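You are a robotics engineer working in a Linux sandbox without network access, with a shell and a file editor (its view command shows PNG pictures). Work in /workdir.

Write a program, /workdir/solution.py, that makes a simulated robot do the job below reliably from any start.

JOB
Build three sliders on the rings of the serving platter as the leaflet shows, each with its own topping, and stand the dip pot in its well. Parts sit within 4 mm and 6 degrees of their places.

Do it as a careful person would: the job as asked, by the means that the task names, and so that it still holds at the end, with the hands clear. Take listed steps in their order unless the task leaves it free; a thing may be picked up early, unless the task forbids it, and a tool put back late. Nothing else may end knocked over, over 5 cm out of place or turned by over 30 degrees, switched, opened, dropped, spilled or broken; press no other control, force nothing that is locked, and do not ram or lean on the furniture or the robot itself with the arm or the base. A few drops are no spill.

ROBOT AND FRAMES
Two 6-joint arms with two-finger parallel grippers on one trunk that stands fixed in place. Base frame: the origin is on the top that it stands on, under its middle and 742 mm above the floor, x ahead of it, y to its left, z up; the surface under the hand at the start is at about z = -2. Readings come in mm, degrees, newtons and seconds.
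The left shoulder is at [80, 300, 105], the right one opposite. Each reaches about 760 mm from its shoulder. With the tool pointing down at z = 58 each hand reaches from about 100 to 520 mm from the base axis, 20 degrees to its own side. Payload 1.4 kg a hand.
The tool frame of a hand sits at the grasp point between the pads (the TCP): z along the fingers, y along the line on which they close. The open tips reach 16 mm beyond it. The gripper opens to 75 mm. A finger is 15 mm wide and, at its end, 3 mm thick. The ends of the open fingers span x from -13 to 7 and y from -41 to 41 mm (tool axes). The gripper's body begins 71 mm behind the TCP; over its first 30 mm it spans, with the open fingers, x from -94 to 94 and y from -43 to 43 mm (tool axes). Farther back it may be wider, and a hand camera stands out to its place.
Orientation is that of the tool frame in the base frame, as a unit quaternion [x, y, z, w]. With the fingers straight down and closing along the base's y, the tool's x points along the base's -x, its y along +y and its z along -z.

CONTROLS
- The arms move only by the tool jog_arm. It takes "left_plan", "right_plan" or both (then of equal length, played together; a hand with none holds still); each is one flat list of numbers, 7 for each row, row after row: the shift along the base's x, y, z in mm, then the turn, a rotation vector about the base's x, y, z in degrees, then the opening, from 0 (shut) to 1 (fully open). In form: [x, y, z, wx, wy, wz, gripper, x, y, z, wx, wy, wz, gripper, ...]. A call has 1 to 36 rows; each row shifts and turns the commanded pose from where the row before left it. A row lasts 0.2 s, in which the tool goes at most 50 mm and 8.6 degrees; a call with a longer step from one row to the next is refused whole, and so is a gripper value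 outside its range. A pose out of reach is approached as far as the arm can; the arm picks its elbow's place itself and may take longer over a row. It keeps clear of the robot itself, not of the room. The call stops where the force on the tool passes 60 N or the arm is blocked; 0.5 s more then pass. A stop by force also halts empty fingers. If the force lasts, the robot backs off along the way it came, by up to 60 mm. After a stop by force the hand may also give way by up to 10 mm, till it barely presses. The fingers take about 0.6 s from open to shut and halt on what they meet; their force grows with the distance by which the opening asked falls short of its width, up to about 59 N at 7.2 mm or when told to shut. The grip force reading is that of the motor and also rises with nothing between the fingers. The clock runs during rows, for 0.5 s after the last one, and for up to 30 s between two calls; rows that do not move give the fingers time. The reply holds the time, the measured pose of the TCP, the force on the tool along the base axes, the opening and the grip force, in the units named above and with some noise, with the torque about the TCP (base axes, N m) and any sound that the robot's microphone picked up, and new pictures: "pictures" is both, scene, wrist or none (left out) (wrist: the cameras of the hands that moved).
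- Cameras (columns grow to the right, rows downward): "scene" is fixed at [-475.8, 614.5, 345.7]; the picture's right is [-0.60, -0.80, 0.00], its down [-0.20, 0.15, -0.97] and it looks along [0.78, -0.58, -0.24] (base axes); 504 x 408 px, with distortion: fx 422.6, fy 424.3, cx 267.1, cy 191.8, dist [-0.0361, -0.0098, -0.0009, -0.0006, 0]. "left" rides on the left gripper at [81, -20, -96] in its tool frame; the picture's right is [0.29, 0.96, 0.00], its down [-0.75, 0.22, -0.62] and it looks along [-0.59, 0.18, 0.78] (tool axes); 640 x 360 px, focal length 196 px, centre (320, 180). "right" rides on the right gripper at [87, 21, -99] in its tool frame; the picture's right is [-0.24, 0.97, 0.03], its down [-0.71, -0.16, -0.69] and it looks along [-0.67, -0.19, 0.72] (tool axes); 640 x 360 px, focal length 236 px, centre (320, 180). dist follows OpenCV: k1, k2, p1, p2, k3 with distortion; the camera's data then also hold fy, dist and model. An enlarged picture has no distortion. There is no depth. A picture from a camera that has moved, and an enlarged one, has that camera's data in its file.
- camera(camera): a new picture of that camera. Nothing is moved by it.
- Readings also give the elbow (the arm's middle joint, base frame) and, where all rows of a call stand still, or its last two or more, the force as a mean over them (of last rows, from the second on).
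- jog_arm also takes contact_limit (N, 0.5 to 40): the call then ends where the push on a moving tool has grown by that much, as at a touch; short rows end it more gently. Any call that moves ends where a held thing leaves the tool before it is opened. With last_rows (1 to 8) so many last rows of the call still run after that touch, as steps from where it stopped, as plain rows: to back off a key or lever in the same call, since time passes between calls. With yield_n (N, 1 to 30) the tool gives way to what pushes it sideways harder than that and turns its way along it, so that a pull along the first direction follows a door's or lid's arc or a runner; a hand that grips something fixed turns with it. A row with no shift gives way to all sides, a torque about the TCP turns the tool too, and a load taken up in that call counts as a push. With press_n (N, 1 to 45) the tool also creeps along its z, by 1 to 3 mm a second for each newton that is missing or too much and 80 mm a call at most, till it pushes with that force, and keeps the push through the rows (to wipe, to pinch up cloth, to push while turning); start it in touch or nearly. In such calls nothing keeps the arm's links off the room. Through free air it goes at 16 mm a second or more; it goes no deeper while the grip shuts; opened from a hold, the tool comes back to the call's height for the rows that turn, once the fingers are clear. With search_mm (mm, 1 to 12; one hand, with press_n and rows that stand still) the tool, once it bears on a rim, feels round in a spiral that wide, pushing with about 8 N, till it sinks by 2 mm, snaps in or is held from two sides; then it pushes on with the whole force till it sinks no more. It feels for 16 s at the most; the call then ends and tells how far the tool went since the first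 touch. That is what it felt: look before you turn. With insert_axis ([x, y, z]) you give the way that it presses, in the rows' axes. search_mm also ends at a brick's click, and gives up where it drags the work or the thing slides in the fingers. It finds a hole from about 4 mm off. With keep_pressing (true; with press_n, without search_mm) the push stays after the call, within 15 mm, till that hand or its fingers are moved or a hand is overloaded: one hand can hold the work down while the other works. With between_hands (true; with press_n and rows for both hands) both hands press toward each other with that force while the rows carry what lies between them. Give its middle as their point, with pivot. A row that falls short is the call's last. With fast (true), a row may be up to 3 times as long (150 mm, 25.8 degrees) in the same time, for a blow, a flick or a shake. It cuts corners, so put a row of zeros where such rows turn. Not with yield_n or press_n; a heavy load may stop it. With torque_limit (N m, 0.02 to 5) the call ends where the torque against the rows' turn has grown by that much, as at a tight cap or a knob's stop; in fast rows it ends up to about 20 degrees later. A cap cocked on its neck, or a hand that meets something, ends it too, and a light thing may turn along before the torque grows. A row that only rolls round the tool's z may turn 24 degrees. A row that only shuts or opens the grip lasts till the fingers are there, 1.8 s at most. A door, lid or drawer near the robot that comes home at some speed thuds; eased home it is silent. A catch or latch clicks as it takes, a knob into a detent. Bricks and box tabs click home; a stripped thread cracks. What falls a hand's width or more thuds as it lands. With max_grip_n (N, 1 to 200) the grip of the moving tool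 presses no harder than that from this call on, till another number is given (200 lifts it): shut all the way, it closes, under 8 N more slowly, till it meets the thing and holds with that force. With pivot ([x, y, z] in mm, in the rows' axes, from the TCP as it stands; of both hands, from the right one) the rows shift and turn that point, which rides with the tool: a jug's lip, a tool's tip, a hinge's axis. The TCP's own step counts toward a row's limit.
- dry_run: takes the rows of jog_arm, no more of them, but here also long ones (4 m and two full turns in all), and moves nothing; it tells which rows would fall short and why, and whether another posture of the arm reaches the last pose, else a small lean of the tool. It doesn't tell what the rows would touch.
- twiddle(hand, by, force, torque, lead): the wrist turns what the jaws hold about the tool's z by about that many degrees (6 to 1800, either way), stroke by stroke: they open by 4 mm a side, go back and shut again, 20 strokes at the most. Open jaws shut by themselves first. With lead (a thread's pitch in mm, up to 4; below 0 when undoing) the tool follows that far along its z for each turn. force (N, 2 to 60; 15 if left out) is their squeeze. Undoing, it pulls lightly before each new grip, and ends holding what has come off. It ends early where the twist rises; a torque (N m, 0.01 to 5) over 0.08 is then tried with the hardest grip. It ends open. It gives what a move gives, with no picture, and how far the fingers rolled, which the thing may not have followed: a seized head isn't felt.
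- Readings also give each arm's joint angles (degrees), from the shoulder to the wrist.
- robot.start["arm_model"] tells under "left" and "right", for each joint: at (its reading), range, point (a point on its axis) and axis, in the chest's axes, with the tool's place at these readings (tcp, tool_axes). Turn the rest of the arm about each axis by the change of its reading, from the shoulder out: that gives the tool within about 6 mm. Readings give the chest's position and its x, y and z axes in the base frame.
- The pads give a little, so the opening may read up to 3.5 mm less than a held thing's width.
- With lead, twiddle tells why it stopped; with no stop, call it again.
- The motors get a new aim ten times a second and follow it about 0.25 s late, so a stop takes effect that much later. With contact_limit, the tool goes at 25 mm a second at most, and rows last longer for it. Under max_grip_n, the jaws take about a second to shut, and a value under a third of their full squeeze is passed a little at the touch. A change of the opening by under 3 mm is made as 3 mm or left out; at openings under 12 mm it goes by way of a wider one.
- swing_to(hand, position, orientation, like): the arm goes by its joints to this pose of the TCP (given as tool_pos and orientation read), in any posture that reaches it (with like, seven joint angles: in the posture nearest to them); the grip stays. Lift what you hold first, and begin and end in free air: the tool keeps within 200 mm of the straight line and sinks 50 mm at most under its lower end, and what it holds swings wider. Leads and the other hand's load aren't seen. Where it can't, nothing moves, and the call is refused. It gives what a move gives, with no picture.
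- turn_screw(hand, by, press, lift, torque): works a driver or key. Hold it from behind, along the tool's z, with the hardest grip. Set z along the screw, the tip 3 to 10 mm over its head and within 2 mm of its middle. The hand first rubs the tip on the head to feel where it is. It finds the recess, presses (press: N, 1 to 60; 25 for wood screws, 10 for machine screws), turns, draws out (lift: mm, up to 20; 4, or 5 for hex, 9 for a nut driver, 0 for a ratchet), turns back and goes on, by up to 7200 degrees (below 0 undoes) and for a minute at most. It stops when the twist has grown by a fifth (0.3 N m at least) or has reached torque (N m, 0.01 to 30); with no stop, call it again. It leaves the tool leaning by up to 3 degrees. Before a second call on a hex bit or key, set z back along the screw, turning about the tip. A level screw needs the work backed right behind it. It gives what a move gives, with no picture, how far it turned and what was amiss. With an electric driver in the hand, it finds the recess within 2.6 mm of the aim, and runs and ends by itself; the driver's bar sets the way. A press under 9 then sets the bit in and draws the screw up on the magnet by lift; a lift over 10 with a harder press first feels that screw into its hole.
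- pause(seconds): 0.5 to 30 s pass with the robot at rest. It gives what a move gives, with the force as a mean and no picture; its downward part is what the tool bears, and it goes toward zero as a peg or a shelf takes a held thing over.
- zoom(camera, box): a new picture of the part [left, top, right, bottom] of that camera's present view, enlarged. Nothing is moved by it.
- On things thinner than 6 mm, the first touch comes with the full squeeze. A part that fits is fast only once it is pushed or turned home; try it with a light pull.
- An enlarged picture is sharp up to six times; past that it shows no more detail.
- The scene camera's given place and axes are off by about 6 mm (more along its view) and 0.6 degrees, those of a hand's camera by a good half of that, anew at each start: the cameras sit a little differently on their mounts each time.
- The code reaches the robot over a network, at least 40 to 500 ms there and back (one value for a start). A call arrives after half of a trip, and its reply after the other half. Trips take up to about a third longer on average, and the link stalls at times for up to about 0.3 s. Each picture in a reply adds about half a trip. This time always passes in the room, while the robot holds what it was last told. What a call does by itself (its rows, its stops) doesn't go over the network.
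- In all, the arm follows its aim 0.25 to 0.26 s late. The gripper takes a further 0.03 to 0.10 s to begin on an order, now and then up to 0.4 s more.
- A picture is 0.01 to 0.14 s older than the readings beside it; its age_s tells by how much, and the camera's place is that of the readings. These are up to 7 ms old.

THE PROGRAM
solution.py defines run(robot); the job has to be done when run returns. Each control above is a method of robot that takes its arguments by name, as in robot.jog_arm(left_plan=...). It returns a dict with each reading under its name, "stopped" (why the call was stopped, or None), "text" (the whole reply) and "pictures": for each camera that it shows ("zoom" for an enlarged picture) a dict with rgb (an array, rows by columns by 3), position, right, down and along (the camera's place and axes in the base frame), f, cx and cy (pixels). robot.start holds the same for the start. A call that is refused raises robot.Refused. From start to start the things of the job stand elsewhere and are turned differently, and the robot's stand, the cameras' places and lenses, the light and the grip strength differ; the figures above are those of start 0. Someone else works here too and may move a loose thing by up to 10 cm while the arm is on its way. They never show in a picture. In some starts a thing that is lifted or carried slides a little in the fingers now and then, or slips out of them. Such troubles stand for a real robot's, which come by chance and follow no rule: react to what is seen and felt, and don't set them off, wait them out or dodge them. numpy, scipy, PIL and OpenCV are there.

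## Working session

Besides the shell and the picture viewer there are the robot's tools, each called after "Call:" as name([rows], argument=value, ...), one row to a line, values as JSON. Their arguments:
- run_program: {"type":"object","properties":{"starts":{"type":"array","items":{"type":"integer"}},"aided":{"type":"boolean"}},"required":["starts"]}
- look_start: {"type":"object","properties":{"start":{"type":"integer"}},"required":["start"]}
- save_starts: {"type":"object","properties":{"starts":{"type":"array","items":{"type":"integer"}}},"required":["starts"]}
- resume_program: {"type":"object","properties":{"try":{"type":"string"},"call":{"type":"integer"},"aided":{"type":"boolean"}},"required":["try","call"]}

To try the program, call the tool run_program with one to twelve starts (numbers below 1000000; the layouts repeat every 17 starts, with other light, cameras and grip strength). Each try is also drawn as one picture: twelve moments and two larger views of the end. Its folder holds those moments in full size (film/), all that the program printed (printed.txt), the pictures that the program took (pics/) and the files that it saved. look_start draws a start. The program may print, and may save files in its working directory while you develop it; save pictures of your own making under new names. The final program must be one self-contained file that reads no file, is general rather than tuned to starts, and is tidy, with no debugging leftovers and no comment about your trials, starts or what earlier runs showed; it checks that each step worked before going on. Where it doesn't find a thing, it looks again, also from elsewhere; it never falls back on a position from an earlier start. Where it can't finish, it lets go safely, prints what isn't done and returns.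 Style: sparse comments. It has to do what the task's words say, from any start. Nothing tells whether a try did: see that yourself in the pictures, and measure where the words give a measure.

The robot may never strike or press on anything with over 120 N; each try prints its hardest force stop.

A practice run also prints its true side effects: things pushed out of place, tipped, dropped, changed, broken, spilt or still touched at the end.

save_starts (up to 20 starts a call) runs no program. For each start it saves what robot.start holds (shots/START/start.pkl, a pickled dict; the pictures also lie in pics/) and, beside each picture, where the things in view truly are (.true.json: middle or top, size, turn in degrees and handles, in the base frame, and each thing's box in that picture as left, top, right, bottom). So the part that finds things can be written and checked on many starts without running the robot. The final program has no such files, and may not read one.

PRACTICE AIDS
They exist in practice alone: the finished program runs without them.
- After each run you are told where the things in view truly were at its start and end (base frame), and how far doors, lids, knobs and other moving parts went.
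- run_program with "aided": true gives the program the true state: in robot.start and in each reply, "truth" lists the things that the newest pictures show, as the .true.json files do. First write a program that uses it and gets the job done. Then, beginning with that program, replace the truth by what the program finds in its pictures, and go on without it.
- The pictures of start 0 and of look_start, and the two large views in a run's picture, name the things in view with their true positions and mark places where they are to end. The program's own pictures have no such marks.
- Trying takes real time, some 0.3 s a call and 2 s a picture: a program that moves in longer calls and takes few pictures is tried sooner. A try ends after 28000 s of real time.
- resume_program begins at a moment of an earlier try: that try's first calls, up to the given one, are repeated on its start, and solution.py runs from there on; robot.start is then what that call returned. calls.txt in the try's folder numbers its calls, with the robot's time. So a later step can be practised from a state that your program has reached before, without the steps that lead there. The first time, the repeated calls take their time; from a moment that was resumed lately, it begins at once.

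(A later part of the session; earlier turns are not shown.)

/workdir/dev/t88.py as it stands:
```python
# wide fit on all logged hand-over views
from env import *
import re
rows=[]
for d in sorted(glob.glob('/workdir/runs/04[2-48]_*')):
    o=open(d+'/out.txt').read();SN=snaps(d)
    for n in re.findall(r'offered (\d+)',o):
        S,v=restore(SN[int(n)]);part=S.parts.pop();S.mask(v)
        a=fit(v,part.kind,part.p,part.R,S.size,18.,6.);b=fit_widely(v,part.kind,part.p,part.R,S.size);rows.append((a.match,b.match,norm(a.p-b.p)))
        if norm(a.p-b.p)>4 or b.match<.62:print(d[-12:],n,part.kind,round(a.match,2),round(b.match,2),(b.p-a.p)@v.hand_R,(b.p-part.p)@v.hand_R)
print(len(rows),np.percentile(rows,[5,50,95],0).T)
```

```bash
cd /workdir && cat dev/src/f_job.py
```

```text
# Stations of a hand: degrees outward, reach and height.
SURVEY = [(25, 290, 140), (10, 290, 140), (15, 160, 145), (0, 160, 145), (-45, 160, 145), (-25, 290, 140)]
SEARCH = [(30, 340, 135), (-10, 220, 140), (-50, 280, 140), (-70, 220, 140), (-40, 340, 135), (0, 340, 135),
          (40, 220, 140), (-20, 160, 145), (-15, 340, 135), (20, 220, 140), (-65, 350, 135), (-90, 200, 140)]
PARKED, READY = (35, 180, 145), (0, 250, 140)
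MEETING = np.array([290., 0., 220.])
SQUEEZE = {'dip pot': 9., 'bottom bun': 1.5, 'tomato': 1.5, 'top bun': 1.5}


class Job:
    def __init__(self, robot):
        self.robot = robot
        self.arms = [Arm(name, robot.start) for name in ('left', 'right')]
        self.scene = Scene(self.arms)
        self.planner = Planner(self.scene)
        self.active, self.served, self.doubted, self.wedged = self.arms[0], {}, {}, set()

    # Moving

    def jog(self, steps, rest=1, **options):
        plans = {arm.name + '_plan': [float(v) for row in rows + [[0] * 6] * rest for v in (*row, arm.opening / 75)]
                 for arm, rows in steps.items()}
        reply = readings = self.robot.jog_arm(**plans, **options)
        if reply['stopped']:
            # Fingers that have lost their part need this long to show it.
            readings = self.robot.pause(seconds=1.5)
        for arm in self.arms:
            arm.read(readings)
            arm.last_view = None
        if reply['stopped'] or any('reach' in k or 'sound' in k for k in reply): print('   !!', reply['stopped'], [(k, v) for k, v in reply.items() if 'reach' in k or 'sound' in k])  #D
        return reply

    def move(self, goals, stride=42., **options):
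        """Moves hands to true poses, by at most stride mm a row."""
        ends = {arm: arm.reading_within_reach(*pose) for arm, pose in goals.items()}
        for n in range(1, 35):
            steps = {}
            for arm, end in ends.items():
                poses = sweep(arm, arm.p, arm.R, *end, n)
                steps[arm] = [np.r_[q - p, rotvec(S @ R.T) / DEG] for (p, R), (q, S) in zip(poses, poses[1:])]
            if all(norm(row[:3]) <= stride and norm(row[3:]) <= 8.4 for rows in steps.values() for row in rows):
                return self.jog(steps, **options)
        self.move({arm: sweep(arm, *arm.pose(), *pose, 2)[1] for arm, pose in goals.items()}, stride)
        return self.move(goals, stride, **options)

    def settle(self, arm, point, target, across, above):
        """Steps a point of the hand down to just above a target. Single rows are the arm's most exact moves."""
        last, aim = np.zeros(2), arm.p[2]
        for attempt in range(14):
            p, R = arm.pose()
            miss = target - p - R @ point
            gap, off = -miss[2], norm(miss[:2])
            print('      settle', -miss)  #D
            if gap < above and off < across * (1 if gap > 0 else 1.6) + 0.1 * max(attempt - 3, 0):
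                return True
            if arm.p[2] > aim + 7 or (arm.held and not self.holding(arm)):
                break
            height = max(gap / 2 - 1, 0.6 * above) + 0.7 * min(off, 2)
            shift = np.r_[miss[:2], min(height - gap, 0)] if gap > 0 else 2.5 * UP
            overshot = gap > 0 and miss[:2] @ last < -0.4 * last @ last
            shift = shift / max(2 if overshot else 1, norm(shift) / 8)
            self.jog({arm: [arm.nudge(shift)]}, rest=0)
            last, aim = miss[:2] * (off > 1), aim + shift[2]
        return False

    def travel(self, arm, p, R):
        """Up, over and down to a pose. False if the held part is lost on the way."""
        start_p, start_R = arm.pose()
        height = self.planner.travel_height(arm, p, R)
        legs = [(np.r_[p[:2], max(height, p[2])], R)]
        if start_p[2] < height - 3:
            legs.insert(0, (np.r_[start_p[:2], height + 2], start_R))
        if p[2] < height - 3:
            legs.append((p, R))
        for pose in legs:
            for _ in range(3):
                stopped = self.move({arm: pose}, 28. if arm.held else 42.)['stopped']
                print('      travel', pose[0], arm.pose()[0] - pose[0], arm.width)  #D
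                if arm.held and not self.holding(arm):
                    return False
                if norm(arm.pose()[0] - pose[0]) < 8:
                    break
                if stopped and 'left the tool' not in stopped:
                    raise Unfinished(f'the {arm.name} arm is blocked')
        return True

    def park(self, arm):
        p, R = arm.station(*PARKED)
        if norm(arm.pose()[0] - p) > 30:
            self.travel(arm, p, R)

    def make_room(self, arm):
        self.park(self.arms[arm is self.arms[0]])
        self.active = arm

    # Looking

    def close_up(self, arm, point):
        """An enlarged picture round a point of the tool frame."""
        view = View(self.robot.start['pictures'][arm.name])
        view.p, view.R = arm.eye, arm.eye_axes
        half = np.array([16, 9]) * round(view.f / 26)
        middle = np.clip(view.project(point), half, view.cover.shape[::-1] - half).astype(int)
        return self.robot.zoom(camera=arm.name, box=np.r_[middle - half, middle + half].tolist())['pictures']['zoom']

    def look(self, arm):
        """Takes a picture and brings the map up to date with it."""
        scene = self.scene
        view = scene.add(arm, self.robot.camera(camera=arm.name)['pictures'][arm.name])
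        view.absent = scene.update(view, scene.landmarks())
        print('   look', len(scene.views), [t.kind[:3] for t in view.seen], 'absent', [t.kind for t in view.absent], view.slack[:3], round(scene.size, 4))  #D
        for part in view.absent:
            if part in scene.parts and (found := scene.discover(view, [part.kind])):
                print('   moved', part.kind, part.p, found.p)  #D
                scene.parts[scene.parts.index(part)] = found
        for old in scene.views[:-1]:
            old.image = old.cover = None
        return view

    def inspect(self, arm, part):
        """Measures a part in a close view. False if it has moved; one that is not there goes off the map."""
        scene, before, (p, R) = self.scene, part.p, arm.pose()
        if part not in scene.parts:
            return False
        view = scene.add(arm, self.close_up(arm, (part.p + HEIGHT[part.kind] / 2 * UP - p) @ R))
        if part.rest is None and part.kind != 'dip pot':
            scene.find_rest(view, part)
        scene.update(view, [part])
        print('   inspect', len(scene.views), part.kind, part in view.seen, part.p - before, view.slack[:3])  #D
        if part not in view.seen:
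            scene.parts.remove(part)
        elif part.kind == 'dip pot' and scene.sighted(view, view.seen[part])[1][2, 2] < np.cos(4.5 * DEG):
            part.rest = None
            scene.adjust()
        return part in view.seen and apart(part.p, before) < 10

    def calibrate_cameras(self):
        views = {arm: [] for arm in self.arms}
        for station in reversed(SURVEY):
            self.move({arm: arm.station(*station) for arm in self.arms}, rest=2)
            for arm in self.arms:
                view = View(self.close_up(arm, TIPS))
                view.p, view.R = arm.stated_eye, arm.eye_axes
                views[arm].append(view)
        for arm in self.arms:
            shift, score = fingertips(views[arm], arm.width)
            print('   tips', arm.name, shift, round(score, 2))  #D
            if score < 0.25:
                raise Unfinished(f'the {arm.name} camera does not show the fingertips')
            arm.eye = arm.stated_eye + shift

    def survey(self):
        scene = self.scene
        self.calibrate_cameras()
        for arm in self.arms:
            scene.add(arm, self.robot.start['pictures'][arm.name])
            arm.opening = 0.
        for station in SURVEY:
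            reply = self.move({arm: arm.station(*station) for arm in self.arms}, rest=2, pictures='wrist')
            for arm in self.arms:
                scene.add(arm, reply['pictures'][arm.name])
        stations = list(SEARCH)
        while True:
            self.move({arm: arm.station(*PARKED) for arm in self.arms})
            missing = scene.take_stock()
            print('stock', missing, scene.common[:3], scene.size)  #D
            if not missing:
                return scene.find_trays()
            if not stations:
                raise Unfinished('not found: ' + ', '.join(missing))
            for arm in self.arms:
                for station in stations[:3]:
                    reply = self.move({arm: arm.station(*station)}, rest=2, pictures='wrist')
                    scene.add(arm, reply['pictures'][arm.name])
                self.move({arm: arm.station(*PARKED)})
            del stations[:3]

    def viewpoints(self, arms):
        """Takes pictures from above where the first hand is, then from ever farther away."""
        p, R = arms[0].pose()
        stops = [(arm, arm.station(*station)) for arm in arms for station in SURVEY + SEARCH]
        stops.sort(key=lambda stop: apart(stop[1][0], p) + 100 * (stop[0] is not arms[0]))
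        for arm, pose in [(arms[0], (np.r_[p[:2], 135], R))] + stops:
            self.make_room(arm)
            self.travel(arm, *pose)
            yield self.look(arm)

    def search_parts(self):
        scene = self.scene
        for view in self.viewpoints(self.arms if self.active is self.arms[0] else self.arms[::-1]):
            while (kinds := scene.missing()) and (found := scene.discover(view, either_way_up(kinds))):
                print('   found', found.kind, found.p, found.R[:, 2])  #D
                scene.parts.append(found)
                self.doubt(self.tops_near(found.p, 85))
            if not scene.missing():
                return
        raise Unfinished('not found again: ' + ', '.join(scene.missing()))

    def search_platter(self, arm):
        scene = self.scene
        for view in self.viewpoints([arm]):
            if scene.platter not in view.seen and not self.served:
                rings = [found.p for found, _ in scene.detect(view, ['ring'], scene.level(ON_TRAY))]
                scene.platter = scene.find_platter(rings, [view]) or scene.platter
                scene.update(view, [scene.platter])
            print('   platter search', scene.platter.p, scene.platter in view.seen)  #D
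            if scene.platter in view.seen:
                return
        raise Unfinished('the platter is not found again')

    # Handling

    @staticmethod
    def hold(arm):
        """How far the tips are below the held part's top, and how far they have closed past its width."""
        held, kind = arm.held, arm.held.part.kind
        return (held.p - TIPS) @ held.R[:, 2] + HEIGHT[kind] * held.size, 2 * RADIUS[kind] * held.size - arm.width

    def holding(self, arm):
        depth, pinch = self.hold(arm)
        return depth > 0 and -5 < pinch < 20

    def grasp(self, arm, part):
        arm.opening, across = 0., 2 * RADIUS[part.kind] * self.scene.size
        for _ in range(2):
            self.jog({arm: []}, rest=4, max_grip_n=SQUEEZE.get(OVERTURNED.get(part.kind, part.kind), 3.))
        print('   width', part.kind, round(arm.width - across, 1))  #D
        (p, R), squash = arm.pose(), np.diag([1, min(1, (arm.width + 1) / across), 1])
        foot, bias = (part.p - p) @ R * [1, 0, 1], np.array([0.55, 0.45 * arm.side, 0])
        arm.held = SimpleNamespace(part=part, size=self.scene.size, p=foot - bias, R=squash @ R.T @ part.R, bias=bias,
                                   home=(part.p, R))

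    def release(self, arm):
        """Opens the fingers and lifts them clear of the part."""
        kind, (depth, pinch) = arm.held.part.kind, self.hold(arm)
        if pinch > depth + 4:
            # The tips may rest on top of the part and would drag it as they open.
            print('   !! lift first', depth, pinch)  #D
            self.jog({arm: [arm.nudge(5 * UP)]})
        arm.opening, arm.held = self.planner.opening(kind), None
        for _ in range(4):
            if arm.width < arm.opening - 3:
                self.jog({arm: []}, rest=3)
        self.rise(arm, HEIGHT[kind] + 16)

    def rise(self, arm, by):
        p, R = arm.pose()
        for _ in range(3):
            if arm.pose()[0][2] < p[2] + by - 6:
                self.move({arm: (p + by * UP, R)}, 12.)

    def see_held(self, arm):
        """Fits the held part in a close view: its seeming shift in the hand, and its axes."""
        held = arm.held
        view = self.scene.add(arm, self.close_up(arm, held.p + HEIGHT[held.part.kind] / 2 * held.R[:, 2]))
        self.scene.update(view, [])  #D
        p, R = view.hand_p + view.hand_R @ (held.p + held.bias), view.hand_R @ held.R
        best, result = 0, (np.zeros(3), held.R)
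        for reach, tilt, doubt in (3., 0.2, 0), (12., 0.2, 0.05), (12., 10., 0.18):
            found = fit(view, held.part.kind, p, R, held.size, reach, tilt)
            if confirmed(view, found) and found.match - doubt > best:
                best, result = found.match - doubt, ((found.p - p) @ view.hand_R, view.hand_R.T @ found.R)
        if not best: print('   held part not seen', arm.width)  #D
        return result

    def follow_held(self, arm, lifted=True):
        """Notes where the part has been pushed or has slid to in the fingers. False if it has left them."""
        held, down = arm.held, -arm.pose()[1][2] * [1, 0, 1]
        if self.holding(arm):
            shift, R = self.see_held(arm)
            # The distance from the camera is too uncertain to count in full.
            ray, aside = held.p - HEIGHT[held.part.kind] / 2 * down - arm.eye, np.cross([0, 1, 0], down)
            sunk = solve(np.column_stack([down, ray, [0, 1, 0]]), shift)[0]
            step = aside * (shift @ (0.78 * aside + 0.31 * down))
            print('   held', held.p, 'raw', shift, 'along', round(sunk if lifted else step @ aside, 1), rotvec(R @ inv(held.R)) / DEG, arm.width)  #D
            if lifted and (sunk > 2 or norm(R[:, 2] - held.R[:, 2]) > 5 * DEG):
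                step, held.R = sunk * down, R
                print('   slid')  #D
            held.p, held.bias = held.p + step, held.bias + shift - step
        return self.holding(arm)

    def grip_pose(self, plan, above):
        part = plan.part
        axes = lean(part.R[:, 2]) if part.R[2, 2] < np.cos(5 * DEG) else np.eye(3)
        p, R = self.planner.grip_pose(part.kind, part.p, axes, plan.yaw, plan.tilt)
        return p + above * axes[:, 2], R

    def hover(self, plan):
        """Brings the open fingers over the part. False if it has moved away."""
        arm, part = plan.arm, plan.part
        over = HEIGHT[part.kind] * self.scene.size - TIP_HEIGHT.get(part.kind, 2.5)
        self.make_room(arm)
        arm.opening = self.planner.opening(part.kind)
        self.travel(arm, *self.grip_pose(plan, max(over + 16, 36)))
        self.look(arm)
        return self.inspect(arm, part)

    def pick(self, plan):
        """Takes up the part that the hand hovers over. False if it is not held afterwards."""
        scene, arm, part = self.scene, plan.arm, plan.part
        over = HEIGHT[part.kind] * scene.size - TIP_HEIGHT.get(part.kind, 2.5)
        self.move({arm: self.grip_pose(plan, over + 6)}, 15.)
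        if not self.inspect(arm, part):
            return False
        p, R = self.grip_pose(plan, over + 1)
        self.settle(arm, TIPS, p + R @ TIPS, 2.2, 9.)
        self.move({arm: self.grip_pose(plan, 4.)}, 15.)
        if not self.inspect(arm, part):
            return False
        p, R = self.grip_pose(plan, -1.2)
        if not self.settle(arm, TIPS, p + R @ TIPS, 1.6, 2.2):
            return False
        self.grasp(arm, part)
        scene.parts.remove(part)
        foot = arm.held.p
        if self.follow_held(arm, lifted=False):
            # A part that the closing fingers push aside drags what it lies on.
            if norm(arm.held.p - foot) > 1.8:
                self.doubt(self.tops_near(part.p, 25))
            self.rise(arm, 20)
        if not self.follow_held(arm):
            self.release(arm)
        return arm.held is not None

    def hand_over(self, plan):
        """Passes an overturned part to the other hand, which takes it by its top. False if that fails."""
        giver, taker = plan.arm, plan.then.arm
        level = rot([-giver.side * 90 * DEG, 0, 0])
        offered, taker.opening = level @ attitude(0, plan.tilt), 75.
        if all(self.travel(arm, *arm.station(*READY)) for arm in (giver, taker)):
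            self.move({giver: (MEETING - offered @ giver.held.p, offered)}, 28.)
            if self.holding(giver):
                self.take_over(giver, taker, plan.then.part, level @ DOWN @ rot(taker.side * 90 * DEG * UP))
            for arm in (giver, taker):
                self.move({arm: arm.station(*READY)}, 28.)
        if giver.held:
            self.put_back(giver)
            return False
        spot = self.scene.spot(plan.stop)
        taker.held.home = spot, attitude(taker.bearing(spot), 0)
        self.make_room(taker)
        if not self.follow_held(taker):
            self.release(taker)
        return taker.held is not None

    def take_over(self, giver, taker, part, facing):
        scene, held, (p, R) = self.scene, giver.held, giver.pose()
        height, across = HEIGHT[part.kind] * scene.size, 2 * RADIUS[part.kind] * scene.size
        print('   giver', p + R @ held.p, R @ held.R[:, 2], giver.width)  #D
        part.p, part.R = p + R @ (held.p + height * held.R[:, 2]), R @ held.R @ DOWN
        for gap in height + 30, height + 8, 6, 0, 0:
            axes = facing @ lean(part.R[:, 2] @ facing)
            self.move({taker: self.planner.grip_pose(part.kind, part.p + gap * axes[:, 2], axes, 0, 0)}, 15.)
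            p, R = taker.pose()
            view = scene.add(taker, self.close_up(taker, (part.p + height / 2 * axes[:, 2] - p) @ R))
            scene.parts.append(part); scene.update(view, []); scene.parts.pop()  #D
            found = fit_widely(view, part.kind, part.p, part.R, scene.size)
            print('   offered', len(scene.views), found and (round(found.match, 2), round(found.shown, 2), (found.p - part.p) @ R, (found.p - p) @ R, found.R[:, 2] @ R / DEG))  #D
            if found and found.match > 0.55:
                part.p, part.R = found.p, found.R
            elif gap > height:
                return
        part.R = lean(part.R[:, 2])
        # Two full grips at once would dent the thin bun. The giver's lower finger bears the part till it is gripped.
        easing = [(giver, across - 4.5, 2)] * (part.kind == 'bottom bun')
        for arm, opening, rows in easing + [(taker, 0., 2), (giver, across - 1, 6), (giver, 75., 2)]:
            arm.opening = opening
            self.jog({arm: []}, rest=rows, max_grip_n=SQUEEZE[part.kind])
            print('      pass', giver.width - across, taker.width - across)  #D
        giver.held = None
        self.grasp(taker, part)
        p, R = giver.pose()
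        self.move({giver: (p - 55 * facing[:, 2], R)}, 15.)
        self.follow_held(taker)

    def put_back(self, arm):
        held, (spot, R) = arm.held, arm.held.home
        if self.travel(arm, spot - R @ held.p + 20 * UP, R):
            self.settle(arm, held.p, spot, 2., 2.8)
        self.release(arm)

    def put(self, plan, point):
        """Sets the held part down at a point of the platter's frame. Gives the part if it is seen there."""
        scene, arm, held = self.scene, plan.arm, plan.arm.held
        spot, brim = scene.spot(point), max(-point[2], 0) * scene.size
        yaw = self.planner.approach(arm, plan.part, spot, np.eye(3), plan.tilt, spot[2] + 14)[1]
        if yaw is None:
            return self.put_back(arm)

        def goal(above):
            R = attitude(yaw, plan.tilt)
            R = lean(np.cross(*(R @ held.R).T[:2])).T @ R
            return scene.spot(point) + (brim + above) * UP - R @ held.p, R

        if not self.travel(arm, *goal(headroom(arm) + 5)):
            return self.release(arm)
        platter = scene.platter
        if platter in self.look(arm).absent:
            self.search_platter(arm)
            if scene.platter is not platter:
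                return self.put(plan, point)
            self.travel(arm, *goal(headroom(arm) + 5))
        if self.follow_held(arm):
            # The farther the arm is stretched, the more it overshoots on its way down.
            self.move({arm: goal(max(8, apart(spot, arm.base) / 42))}, 15.)
            self.look(arm)
        if self.follow_held(arm):
            if brim:
                self.settle(arm, held.p, scene.spot(point) + brim * UP, 0.7, 3.)
            self.settle(arm, held.p, scene.spot(point), 1., 2.8)
        self.release(arm)
        part = Thing(plan.part.kind, scene.spot(point), np.eye(3), on_platter(point[2]))
        stack = [layer for layer in self.served if apart(layer.p, part.p) < 25]
        scene.parts.append(part)
        self.look(arm)
        seen = self.inspect(arm, part)
        if stack:
            self.check_stack(arm, stack, apart(part.p, scene.spot(point)) if seen else np.inf)
        return part if seen else None

    def check_stack(self, arm, stack, miss):
        """A part that touches down while the hand still moves drags the layers under it along."""
        p, R = arm.pose()
        view = self.scene.add(arm, self.close_up(arm, (stack[0].p - p) @ R))
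        drift = self.scene.drift(view, stack[0])
        print('   drift', drift, round(miss, 1))  #D
        if drift is not None and norm(drift) > 1.8:
            for layer in stack:
                self.scene.forget(layer)
                layer.p = layer.p + drift
            if not all(self.sits(layer, self.served[layer], 2.8) for layer in stack):
                return self.doubt(stack)
        if miss > 4.5:
            self.doubt(stack[-1:])

    # The job

    def below(self, step):
        return [part for part, served in self.served.items() if served == step - 3 > 0]

    def tops_near(self, p, distance):
        return [part for part in self.served if apart(part.p, p) < distance and not self.scene.covered(part)]

    def doubt(self, parts):
        """These served parts may have been knocked, so their steps are taken up again."""
        for part in parts:
            self.doubted[self.served.pop(part)] = self.scene.forget(part)
            print('   !! doubt', part.kind, part.p)  #D

    def middles(self, step):
        """What a step's part is to be centred on, in the platter's frame: its ring and the layer below."""
        point = STEPS[step][1]
        return [point] + [np.r_[self.scene.local(part.p)[:2], point[2]] for part in self.below(step)]

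    def sits(self, part, step, tolerance):
        spots = [self.scene.spot(point) for point in self.middles(step)]
        level = abs(part.p[2] - spots[0][2]) < 4 and part.R[2, 2] > np.cos(3.5 * DEG)
        return part.kind == KIT[step] and level and all(apart(part.p, spot) < tolerance for spot in spots)

    def choose(self, kind, point, avoid):
        """Plans the next carry. What is in the way is set aside first, and strays are used before fresh parts."""
        scene, spot = self.scene, self.scene.spot(point)
        loose = sorted((part for part in scene.parts if part not in self.served), key=lambda part: norm(part.p - spot))
        near = [part for part in loose if apart(part.p, spot) < 62 * scene.size or part in self.wedged]
        suited = [part for part in near if part.kind == kind][:1] or [part for part in loose if part.kind == kind]
        if overturned := [part for part in loose if part.kind in OVERTURNED]:
            plan = self.planner.turn_over(max(overturned, key=scene.top), avoid)
        elif others := [part for part in near if part not in suited]:
            plan = self.planner.aside(max(others, key=scene.top), avoid)
        else:
            plans = {part: self.planner.route(part, spot, avoid) for part in suited}
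            plan = plans[min(plans, key=lambda part: plans[part].cost - 50 * (part.rest is not ON_TRAY))]
        if plan.cost > 18 and (first := self.planner.unwedge(plan, avoid)) is not plan:
            print('   !! wedged', plan.part.kind, plan.cost)  #D
            self.wedged.add(plan.part)
            self.doubt(self.tops_near(first.part.p, 1))
            plan = first
        if plan.cost == np.inf:
            raise Unfinished(f'there is no way to carry the {kind} to its place')
        print('PLAN', kind, point, plan.arm.name, plan.part.p, 'tilt', plan.tilt, 'turn', round(plan.yaw - plan.arm.bearing(plan.part.p)), 'cost', round(plan.cost, 1), plan.stop)  #D
        return plan

    def serve(self, step):
        """Brings a part to its place on the platter, again and again until it is seen there."""
        scene, kind, point = self.scene, KIT[step], np.mean(self.middles(step), 0)
        undone, avoid, tolerance = self.undone(), [], 3.4 if kind == 'dip pot' else 2.6
        for _ in range(12):
            if scene.missing():
                self.search_parts()
            if self.undone() != undone:
                return
            plan = self.choose(kind, point, avoid)
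            if not self.hover(plan):
                continue
            part = plan.part
            # A layer that has been shifted may have taken the one below along.
            if plan.stop is None and apart(self.doubted.pop(step, part).p, part.p) > 1.8 and self.below(step):
                return self.doubt(self.below(step))
            if plan.stop is not None or not self.sits(part, step, tolerance - 0.25):
                if not self.pick(plan):
                    avoid += [(plan.arm, plan.yaw)] * (part in scene.parts)
                    continue
                if part.kind in OVERTURNED:
                    if not self.hand_over(plan):
                        continue
                    plan = plan.then
                part = self.put(plan, point if plan.stop is None else plan.stop)
            print('   placed', kind, part and ((part.p - scene.spot(STEPS[step][1])) @ scene.platter.R, scene.sighted(scene.views[-1], scene.views[-1].seen[part])[1][:2, 2] / DEG))  #D
            if part and self.sits(part, step, tolerance) and self.undone() == undone:
                self.served[part] = step
                return
            if part and plan.stop is None:
                tolerance = min(tolerance + 0.25, 3.4)
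        raise Unfinished(f'the {kind} does not come to lie in its place')

    def undone(self):
        return [step for step in range(len(STEPS)) if step not in self.served.values()]

    def build(self):
        scene = self.scene

        def urgency(step):
            """Layer by layer, and in a layer the farthest ring first, so that little is carried over fresh stacks."""
            layer = (step + 2) // 3
            kinds = KIT[3 * layer - 2:3 * layer + 1]
            sources = [part.p for part in scene.parts if part.kind in kinds and part not in self.served]
            return layer, step not in self.doubted, -sum(apart(scene.spot(STEPS[step][1]), p) for p in sources)

        self.survey()
        for _ in range(3 * len(STEPS)):
            if not self.undone():
                return
            self.serve(min(self.undone(), key=urgency))
        raise Unfinished('the parts do not stay in their places')

    def withdraw(self):
        for arm in self.arms:
            if arm.held:
                self.put_back(arm)
            self.park(arm)


def run(robot):
    job = Job(robot)
    try:
        job.build()
        print('The platter is complete.')
    except (Unfinished, robot.Refused) as reason:
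        print(f'Stopped: {reason}. Not in place:', ', '.join(KIT[step] for step in job.undone()))
    try:
        job.withdraw()
    except (Unfinished, robot.Refused) as reason:
        print(f'The hands are not clear: {reason}.')
```

```bash
cd /workdir && export OMP_NUM_THREADS=1 OPENBLAS_NUM_THREADS=1 && sed -i 's/04\[2-48\]_\*/04[248]_*/' dev/t88.py && cd dev && timeout 550 python t88.py; cd ..; cat dev/inject.py; cat dev/mk.sh
```

```text
042_start360 258 top bun 0.82 0.79 [ 0.22  2.58 -3.49] [ 0.78 -0.71  0.47]
044_start370 23 overturned dip pot 0.25 0.91 [-3.31 23.11 10.26] [-1.87 29.69 -2.43]
044_start370 24 overturned dip pot 0.37 0.89 [ -0.06  48.74 -19.5 ] [-1.89 30.06 -2.39]
044_start370 25 overturned dip pot 0.35 0.62 [ 28.73  48.12 -30.62] [ 27.13  28.36 -10.58]
044_start370 26 overturned dip pot 0.3 0.64 [26.34 29.63 -6.93] [27.22 23.9  -6.46]
044_start370 27 overturned dip pot 0.29 0.57 [27.06 32.92 -2.79] [24.26 23.92 -4.67]
044_start374 280 top bun 0.89 0.93 [-0.44  0.65 -4.54] [ 0.27 -0.71 -3.65]
048_start489 21 overturned dip pot 0.26 0.9 [-3.25 22.53 15.49] [-2.84 25.12 -2.06]
048_start489 22 overturned dip pot 0.4 0.89 [-16.36  41.64 -31.38] [-2.98 26.17 -2.72]
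048_start489 23 overturned dip pot 0.33 0.6 [ 12.3    7.73 -18.36] [23.92 22.84 -7.18]
048_start489 24 overturned dip pot 0.42 0.59 [ 5.82 15.48 -7.64] [20.03 22.29 -0.4 ]
048_start489 25 overturned dip pot 0.37 0.64 [25.42 35.91 -2.44] [28.05 37.82 14.7 ]
048_start489 40 dip pot 0.43 0.92 [-3.95 41.9  -6.25] [-3.33 30.5   0.5 ]
048_start489 41 dip pot 0.39 0.91 [ -1.81  46.74 -12.53] [-2.65 29.13  1.02]
048_start489 42 dip pot 0.42 0.45 [-10.8   -7.46  13.15] [-10.23  12.48   6.13]
048_start489 43 dip pot 0.34 0.44 [-13.44 -12.     7.67] [-11.56   5.71  -0.32]
048_start489 44 dip pot 0.27 0.41 [ -6.51  -8.16 -10.55] [-6.52  8.34 -8.82]
320 [[0.73 0.89 0.93]
 [0.78 0.89 0.93]
 [0.   0.   4.36]]

# ---- development: overturn parts on purpose (INJECT) ----
_rng, _serve, _todo = np.random.default_rng(), Job.serve, {'dip pot', 'bottom bun', 'top bun'}
def _flip(self, part):
    scene, kind = self.scene, part.kind
    giver = self.arms[int(part.p[1] < scene.platter.p[1])]; taker = self.arms[giver is self.arms[0]]
    for tilt in TILTS:
        cost, yaw = self.planner.approach(giver, part, part.p, np.eye(3), tilt, 60)
        if cost < 15: break
    new = Thing('overturned ' + kind, part.p, part.R, None); SQUEEZE[new.kind] = SQUEEZE[kind]
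    for _ in range(500):
        p = np.array([_rng.uniform(150, 480), _rng.uniform(-450, 450), 0])
        rim = [(abs((p - m) @ R) - h)[:2].max() for m, R, h in scene.trays()]
        if abs(scene.outside(p)) < 32 or min(np.abs(rim)) < 34 or not self.planner.free(scene.local(p)) or apart(scene.local(p), WELL) < 50: continue
        if min(rim) > 0 and abs(p[1]) > 230: continue
        p[2] = scene.level(on_platter() if scene.outside(p) < 0 else ON_TRAY if min(rim) < 0 else ON_TABLE)
        if self.planner.approach(taker, new, p, np.eye(3), 0, 90)[0] < 8: break
    plan = SimpleNamespace(part=part, arm=giver, tilt=tilt, yaw=yaw, stop=scene.local(p), then=SimpleNamespace(arm=taker, tilt=0, part=new))
    print('PLAN INJECT flip', kind, tilt, p, scene.local(p))
    if not (self.hover(plan) and self.pick(plan)): return
    if not self.hand_over(plan): return
    self.put(plan.then, scene.local(p))
    scene.parts = [q for q in scene.parts if q.kind not in OVERTURNED]
    print('PLAN INJECT done')
def _serve2(self, step):
    if KIT[step] in _todo and _rng.random() < (1 if step == 0 else .7):
        _todo.remove(KIT[step])
        _flip(self, [p for p in self.scene.parts if p.kind == KIT[step] and p not in self.served][0])
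    return _serve(self, step)
Job.serve = _serve2
#!/bin/sh
# mk.sh -> solution.py with debug lines and logger; mk.sh final -> clean file
cd /workdir
if [ "$1" = final ]; then cat dev/src/*.py | grep -v '#D$' > solution.py; else cat dev/src/*.py dev/logger.py > solution.py; fi
if [ "$1" = inject ]; then cat dev/inject.py >> solution.py; fi
python3 -c "import ast;ast.parse(open('solution.py').read())"
```

```bash
cd /workdir && cat dev/src/e_plan.py dev/src/c_arm.py
```

```text
# Leans of the fingers in degrees, and what each costs.
TILTS = {0: 0, 10: 0.5, 20: 2, 28: 4, -15: 12}
STOPS = [np.array([x, 45., 0.]) for x in (-112, 116, -65, -25)]
TIP_HEIGHT = {'dip pot': 17., 'bottom bun': 3.5, 'patty': 3., 'overturned dip pot': 4., 'overturned top bun': 14.}


def hand_points(arm, width):
    """Points on the fingers, the gripper's body, the wrist and the camera, in the tool frame."""
    points = []
    for side in (-1, 1):
        sections = finger(width, side)
        rings = np.concatenate([np.linspace(a, b, 7) for a, b in zip(sections[:4], sections[1:])])
        points.append(np.linspace(rings[:, [0, 3]], rings[:, [1, 2]], 5).reshape(-1, 3))
    points.append(list(product((-125, -90), (-40, 0, 40), (-150,))))
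    points.append(arm.eye + np.array(list(product((-15, 0, 15), (-15, 0, 15), (-35, -18, 0)))) @ arm.eye_axes.T)
    return np.vstack(points)


def headroom(arm):
    """The room to keep under the hand: more under a tall part, which may slide down in the fingers."""
    return max(13, 0.7 * HEIGHT[arm.held.part.kind] + 4) if arm.held else 13


class Planner:
    """Chooses how to hold a part, and how high to travel, so that the hand touches nothing else."""

    def __init__(self, scene):
        self.scene = scene

    def opening(self, kind):
        return min(75., 2 * RADIUS[kind] * self.scene.size + 12)

    def obstacles(self, X, ignore=None):
        """For each thing, how far the points are outside its footprint, and the height of its top."""
        scene = self.scene
        for part in scene.parts:
            if part is not ignore:
                yield apart(X, part.p) - RADIUS[part.kind] * scene.size, scene.top(part)
        if scene.platter:
            yield scene.outside(X), scene.platter.p[2]
        for middle, R, half in scene.trays():
            yield abs((abs((X - middle) @ R) - half)[..., :2].max(-1)) - 3, scene.common[0] + TRAY_RIM

    def clearance(self, X, foot, ignore):
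        gaps = [np.maximum(outside, X[:, 2] - top).min() for outside, top in self.obstacles(X, ignore)
                if top > foot[2] + 2]
        # The leaflet leans back from somewhere behind the work.
        leaflet = max(440, foot[0] + 50) + 0.52 * (X[:, 2] - self.scene.common[0]) - X[:, 0]
        return min(gaps + [leaflet.min()])

    def grip_pose(self, kind, foot, axes, yaw, tilt):
        R = attitude(yaw, tilt)
        offset = -R @ [-2 + 0.07 * tilt, 0, 14]
        offset[2] = TIP_HEIGHT.get(kind, 2.5) - (finger(0, 1)[0] @ R[2]).min()
        return foot + axes @ offset, axes @ R

    def approach(self, arm, part, foot, axes, tilt, height, avoid=()):
        """The best way for this arm to hold the part at this place: its cost and its yaw."""
        bearing, opening, options = arm.bearing(foot), self.opening(part.kind), []
        closing = [finger(opening - by, side)[0] for by in (8, 16, 24) for side in (-1, 1)]
        points = np.vstack([hand_points(arm, opening), *closing])
        posts = [np.zeros(3)] + [other.base + other.errors[14:17] for other in self.scene.arms]
        girth = np.where(points[:, 0] > 40, 54, 76)
        for turn in range(-100, 101, 10) if apart(foot, arm.base) < 620 else ():
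            p, R = self.grip_pose(part.kind, foot, axes, bearing + turn, tilt)
            X = p + points @ R.T
            gap, room = self.clearance(X, foot, part), min((apart(X, post) - girth).min() for post in posts)
            if gap > -3 and room > 0:
                cost = (turn / 45) ** 2 + max(0, 8 - gap) ** 2 / 3 + max(0, 25 - room) ** 2 / 100
                cost += sum(20 * (abs(bearing + turn - yaw) < 35) for other, yaw in avoid if other is arm)
                options.append((cost, bearing + turn, p, R))
        for cost, yaw, p, R in sorted(options, key=lambda o: o[0]):
            ends = p, p + max(height - foot[2], 0) * UP
            if all(arm.joints(e, R)[1] > -15 for e in ends) and all(arm.reading_for(e, R)[2] > 2.5 for e in ends):
                return cost, yaw
        return np.inf, None

    def direct(self, part, source, axes, target, avoid=()):
        """The best single carry."""
        height = max([self.scene.top(p) for p in self.scene.parts] + [source[2], target[2]]) + 14
        best = SimpleNamespace(cost=np.inf, part=part)
        for (tilt, cost), arm in product(TILTS.items(), self.scene.arms):
            if cost < best.cost:
                place_cost = self.approach(arm, part, target, np.eye(3), tilt, height)[0]
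                if cost + place_cost < best.cost:
                    pick_cost, yaw = self.approach(arm, part, source, axes, tilt, height, avoid)
                    if cost + place_cost + pick_cost < best.cost:
                        best = SimpleNamespace(cost=cost + place_cost + pick_cost, part=part, arm=arm, tilt=tilt,
                                               yaw=yaw, stop=None)
        return best

    def route(self, part, target, avoid):
        """The next carry: to the target, or to a free place from which another grip or the other arm goes on."""
        scene, axes = self.scene, lean(part.R[:, 2])
        best = self.direct(part, part.p, axes, target, avoid)
        for detour, stops in (6, STOPS), (14, [*RINGS, *self.vacated()]):
            for stop in filter(self.free, stops) if best.cost > detour else ():
                first = self.direct(part, part.p, axes, scene.spot(stop), avoid)
                first.cost += detour + self.direct(part, scene.spot(stop), np.eye(3), target).cost
                if first.cost < best.cost:
                    best, first.stop = first, stop
        return best

    def aside(self, part, avoid):
        """The best carry to a free place."""
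        scene, best = self.scene, SimpleNamespace(cost=np.inf, part=part)
        for stop in filter(self.free, STOPS + self.vacated()):
            plan = self.direct(part, part.p, lean(part.R[:, 2]), scene.spot(stop), avoid)
            plan.cost += apart(part.p, scene.spot(stop)) / 100
            if plan.cost < best.cost:
                best, plan.stop = plan, stop
        return best

    def turn_over(self, part, avoid):
        """One hand takes up an overturned part; then the other takes it over and sets it on a free place."""
        upright, plans = Thing(OVERTURNED[part.kind], part.p, part.R, None), [SimpleNamespace(cost=np.inf, part=part)]
        for giver, taker in self.scene.arms, self.scene.arms[::-1]:
            ways = {tilt: self.approach(giver, part, part.p, lean(part.R[:, 2]), tilt, 90, avoid) for tilt in TILTS}
            for stop in filter(self.free, STOPS + self.vacated()):
                then = SimpleNamespace(part=upright, arm=taker, tilt=0, stop=stop)
                place_cost = self.approach(taker, upright, self.scene.spot(stop), np.eye(3), 0, 90)[0] + stop[2] / 4
                plans += [SimpleNamespace(cost=TILTS[tilt] + cost + place_cost, part=part, arm=giver, tilt=tilt,
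                                          yaw=yaw, stop=stop, then=then) for tilt, (cost, yaw) in ways.items()]
        return min(plans, key=lambda plan: plan.cost)

    def unwedge(self, plan, avoid):
        """This carry, or first that of a neighbour which leaves the fingers too little room."""
        scene, part, plans = self.scene, plan.part, [plan]
        for other in [other for other in scene.parts if 25 < apart(other.p, part.p) < 75 and not scene.covered(other)]:
            plans.append(self.aside(other, avoid))
            scene.parts.remove(other)
            plans[-1].cost += 12 + min(self.aside(part, avoid).cost, 60)
            scene.parts.append(other)
        return min(plans, key=lambda plan: plan.cost)

    def vacated(self):
        """The places on the trays where parts have lain."""
        return [self.scene.local(former.p) for anchors, *_ in self.scene.rims for former in anchors]

    def free(self, point):
        return all(apart(self.scene.local(part.p), point) > 64 for part in self.scene.parts)

    def travel_height(self, arm, p, R):
        """The least height of the tool at which it can swing over to this pose."""
        points = hand_points(arm, max(arm.width, arm.opening))[::3]
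        if arm.held:
            points = np.vstack([points, arm.held.p + self.scene.size * CLOUD[arm.held.part.kind][::5] @ arm.held.R.T])
        X = np.vstack([at * [1, 1, 0] + points @ axes.T for at, axes in sweep(arm, *arm.pose(), p, R, 40)])
        floor = np.full(len(X), self.scene.common[0] + TRAY_RIM)
        for outside, top in self.obstacles(X):
            floor = np.where(outside < 12, np.maximum(floor, top), floor)
        return (floor - X[:, 2]).max() + headroom(arm)


def sweep(arm, p0, R0, p1, R1, n):
    """Poses of an eased move that goes round the arm's base."""
    def polar(p, R):
        bearing = arm.bearing(p) * DEG
        turn = np.angle((R[1, 1] - R[0, 0] - 1j * (R[0, 1] + R[1, 0])) / np.exp(1j * bearing))
        return np.array([bearing, apart(p, arm.base), p[2], bearing + turn])

    a, b = polar(p0, R0), polar(p1, R1)
    tip, poses = rotvec(rot((a[3] - b[3]) * UP) @ R1 @ R0.T), []
    for t in (1 - np.cos(np.linspace(0, np.pi, n + 1))) / 2:
        bearing, reach, z, yaw = a + t * (b - a)
        # Close to the base the camera needs room to pass.
        turning = min(t, 1 - t) * abs(b[3] - b[0] - a[3] + a[0]) / (20 * DEG)
        reach += max(0, 175 - reach) * min(1, turning)
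        poses.append((arm.base + rot(bearing * UP) @ [reach, 0, z], rot((yaw - a[3]) * UP) @ rot(t * tip) @ R0))
    return poses


class Arm:
    """Kinematics of one arm, its latest readings, and the errors that separate them from its real pose."""

    # Expected errors: joint zeros, joint gains, sag with reach, base shift and turn, tool shift and turn.
    SPREAD = np.r_[np.array([.7, .9, .7, 2.5, 2.5, 2.5, .15, .3, .3, .3, .5, .15, .3, .3]) * DEG,
                   9, 7, 4, np.array([.6, .9, .3]) * DEG, 1, 1, 1, np.full(3, .4 * DEG)]

    def __init__(self, name, start):
        model, chest, real = start['arm_model'][name], np.array(start['chest position']), [0, 1, 3, 4, 5, 6]
        self.name, self.side = name, 1 if name == 'left' else -1
        self.limits = ((np.array(model['range']) - np.array(model['at'])[:, None]) * DEG)[real]
        self.points = np.array(model['point'])[real] + chest
        self.axes = np.array([a / norm(a) for a in np.array(model['axis'])[real]])
        self.tcp, self.tool = model['tcp'] + chest, rot(rotvec(np.array(model['tool_axes']).T))
        self.base = self.points[0] * [1, 1, 0]
        self.wrist = self.points[5] + self.axes[5] * ((self.points[4] - self.points[5]) @ self.axes[5])
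        self.errors, self.slack = np.zeros(len(self.SPREAD)), np.zeros(6)
        self.opening, self.held, self.last_view = 75., None, None
        self.read(start)
        view = View(start['pictures'][name])
        self.stated_eye, self.eye_axes = (view.p - self.p) @ self.R, self.R.T @ view.R
        self.eye = self.stated_eye

    def read(self, reply):
        self.p = np.array(reply[self.name + '_tool_pos'], float)
        self.R = Rotation.from_quat(reply[self.name + '_orientation']).as_matrix()
        self.width = reply[self.name + '_grip_width']

    def joints(self, p, R):
        """Joint angles, counted from those at the start, and how many degrees they stay within their limits."""
        turn = R @ self.tool.T
        wrist, rest = p + turn @ (self.wrist - self.tcp) - self.base, self.wrist - self.base
        swing = np.arctan2(wrist[1], wrist[0]) - np.arctan2(rest[1], rest[0])
        back, across = rot(-swing * UP), self.axes[1]
        plane = np.cross(across, UP) - 1j * UP
        roll_axis = back @ turn @ self.axes[5]
        yaw = np.arcsin(self.axes[5] @ across) - np.arcsin(np.clip(roll_axis @ across, -1, 1))
        pitch = np.angle((roll_axis @ plane) / (self.axes[5] @ plane))
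        roll = rotvec((rot(pitch * across) @ rot(yaw * self.axes[4])).T @ back @ turn) @ self.axes[5]
        upper, fore, hand = np.diff([*self.points[1:4], self.wrist], axis=0) @ plane
        span = (back @ wrist + self.base - self.points[1]) @ plane - hand * np.exp(1j * pitch)
        cosine = (abs(span) ** 2 - abs(upper) ** 2 - abs(fore) ** 2) / (2 * abs(upper * fore))
        bend = np.arccos(np.clip(cosine, -1, 1))
        elbow = bend - np.angle(fore / upper)
        shoulder = np.angle(span / (upper + fore * np.exp(1j * elbow)))
        q = np.array([swing * self.axes[0, 2], shoulder, elbow, pitch - shoulder - elbow, yaw, roll])
        read_and_true = np.array([q, q + self.errors[:6]])
        margin = np.minimum(read_and_true - self.limits[:, 0], self.limits[:, 1] - read_and_true).min()
        return q, min(margin, bend - 22 * DEG) / DEG

    def locate(self, q, slack):
        """The hand's true pose at these joint angles, and how it depends on the errors."""
        e = self.errors
        blend = np.hstack([np.eye(6), np.diag(q), q[1] * np.eye(6)[:, 2:4]])
        R = rot(e[17:20])
        t = self.base + e[14:17] - R @ self.base
        points, axes = [], []
        for point, axis, angle in zip(self.points, self.axes, q + blend @ e[:14]):
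            points.append(R @ point + t)
            axes.append(R @ axis)
            R = R @ rot(angle * axis)
            t = points[-1] - R @ point
        p, R = R @ (self.tcp + self.tool @ e[20:23]) + t, R @ self.tool @ rot(e[23:26])
        by_joint = np.vstack([np.cross(axes, p - points).T, np.transpose(axes)])
        return p + slack[:3], rot(slack[3:]) @ R, np.hstack([by_joint @ blend, lever(p - self.base), twice(R)])

    def pose(self):
        return self.locate(self.joints(self.p, self.R)[0], self.slack)[:2]

    def reading_for(self, p, R):
        """What the arm reads when the hand truly is at this pose, and the joints' margin there."""
        read_p, read_R = p, R
        for _ in range(4):
            q, margin = self.joints(read_p, read_R)
            true_p, true_R, _ = self.locate(q, self.slack)
            read_p, read_R = read_p + p - true_p, R @ true_R.T @ read_R
        return read_p, read_R, margin

    def reading_within_reach(self, p, R):
        """The reading for this pose, with the fingers leaning outward as far as the joints need it."""
        axis = rot(self.bearing(p) * DEG * UP) @ [0, -DEG, 0]
        readings = (self.reading_for(p, rot(tilt * axis) @ R) for tilt in range(0, 25, 2))
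        return next((reading for reading in readings if reading[2] > 1), self.reading_for(p, R))[:2]

    def nudge(self, shift):
        """A row that shifts the hand and leaves the wrist joints, which have the most play, as they are."""
        J = self.locate(self.joints(self.p, self.R)[0], self.slack)[2][:, :3]
        # The stretched arm sinks as it draws in.
        reach = apart(self.p, self.base)
        shift = shift + max(reach - apart(self.p + shift, self.base), 0) * max(reach - 260, 0) / 300 * UP
        return np.r_[shift, J[3:] @ solve(J[:3], shift) / DEG]

    def bearing(self, p):
        return np.arctan2(p[1] - self.base[1], p[0] - self.base[0]) / DEG

    def station(self, outward, reach, z, tilt=0):
        bearing = self.side * outward
        return self.base + rot(bearing * DEG * UP) @ [reach, 0, z], attitude(bearing, tilt)


def attitude(yaw, tilt):
    """Fingers down, closing level, their tips leaning by tilt toward the direction yaw."""
    return rot(yaw * DEG * UP) @ rot([0, -tilt * DEG, 0]) @ DOWN
```

```bash
cd /workdir && sh dev/mk.sh inject && echo ok
```

```text
ok
```

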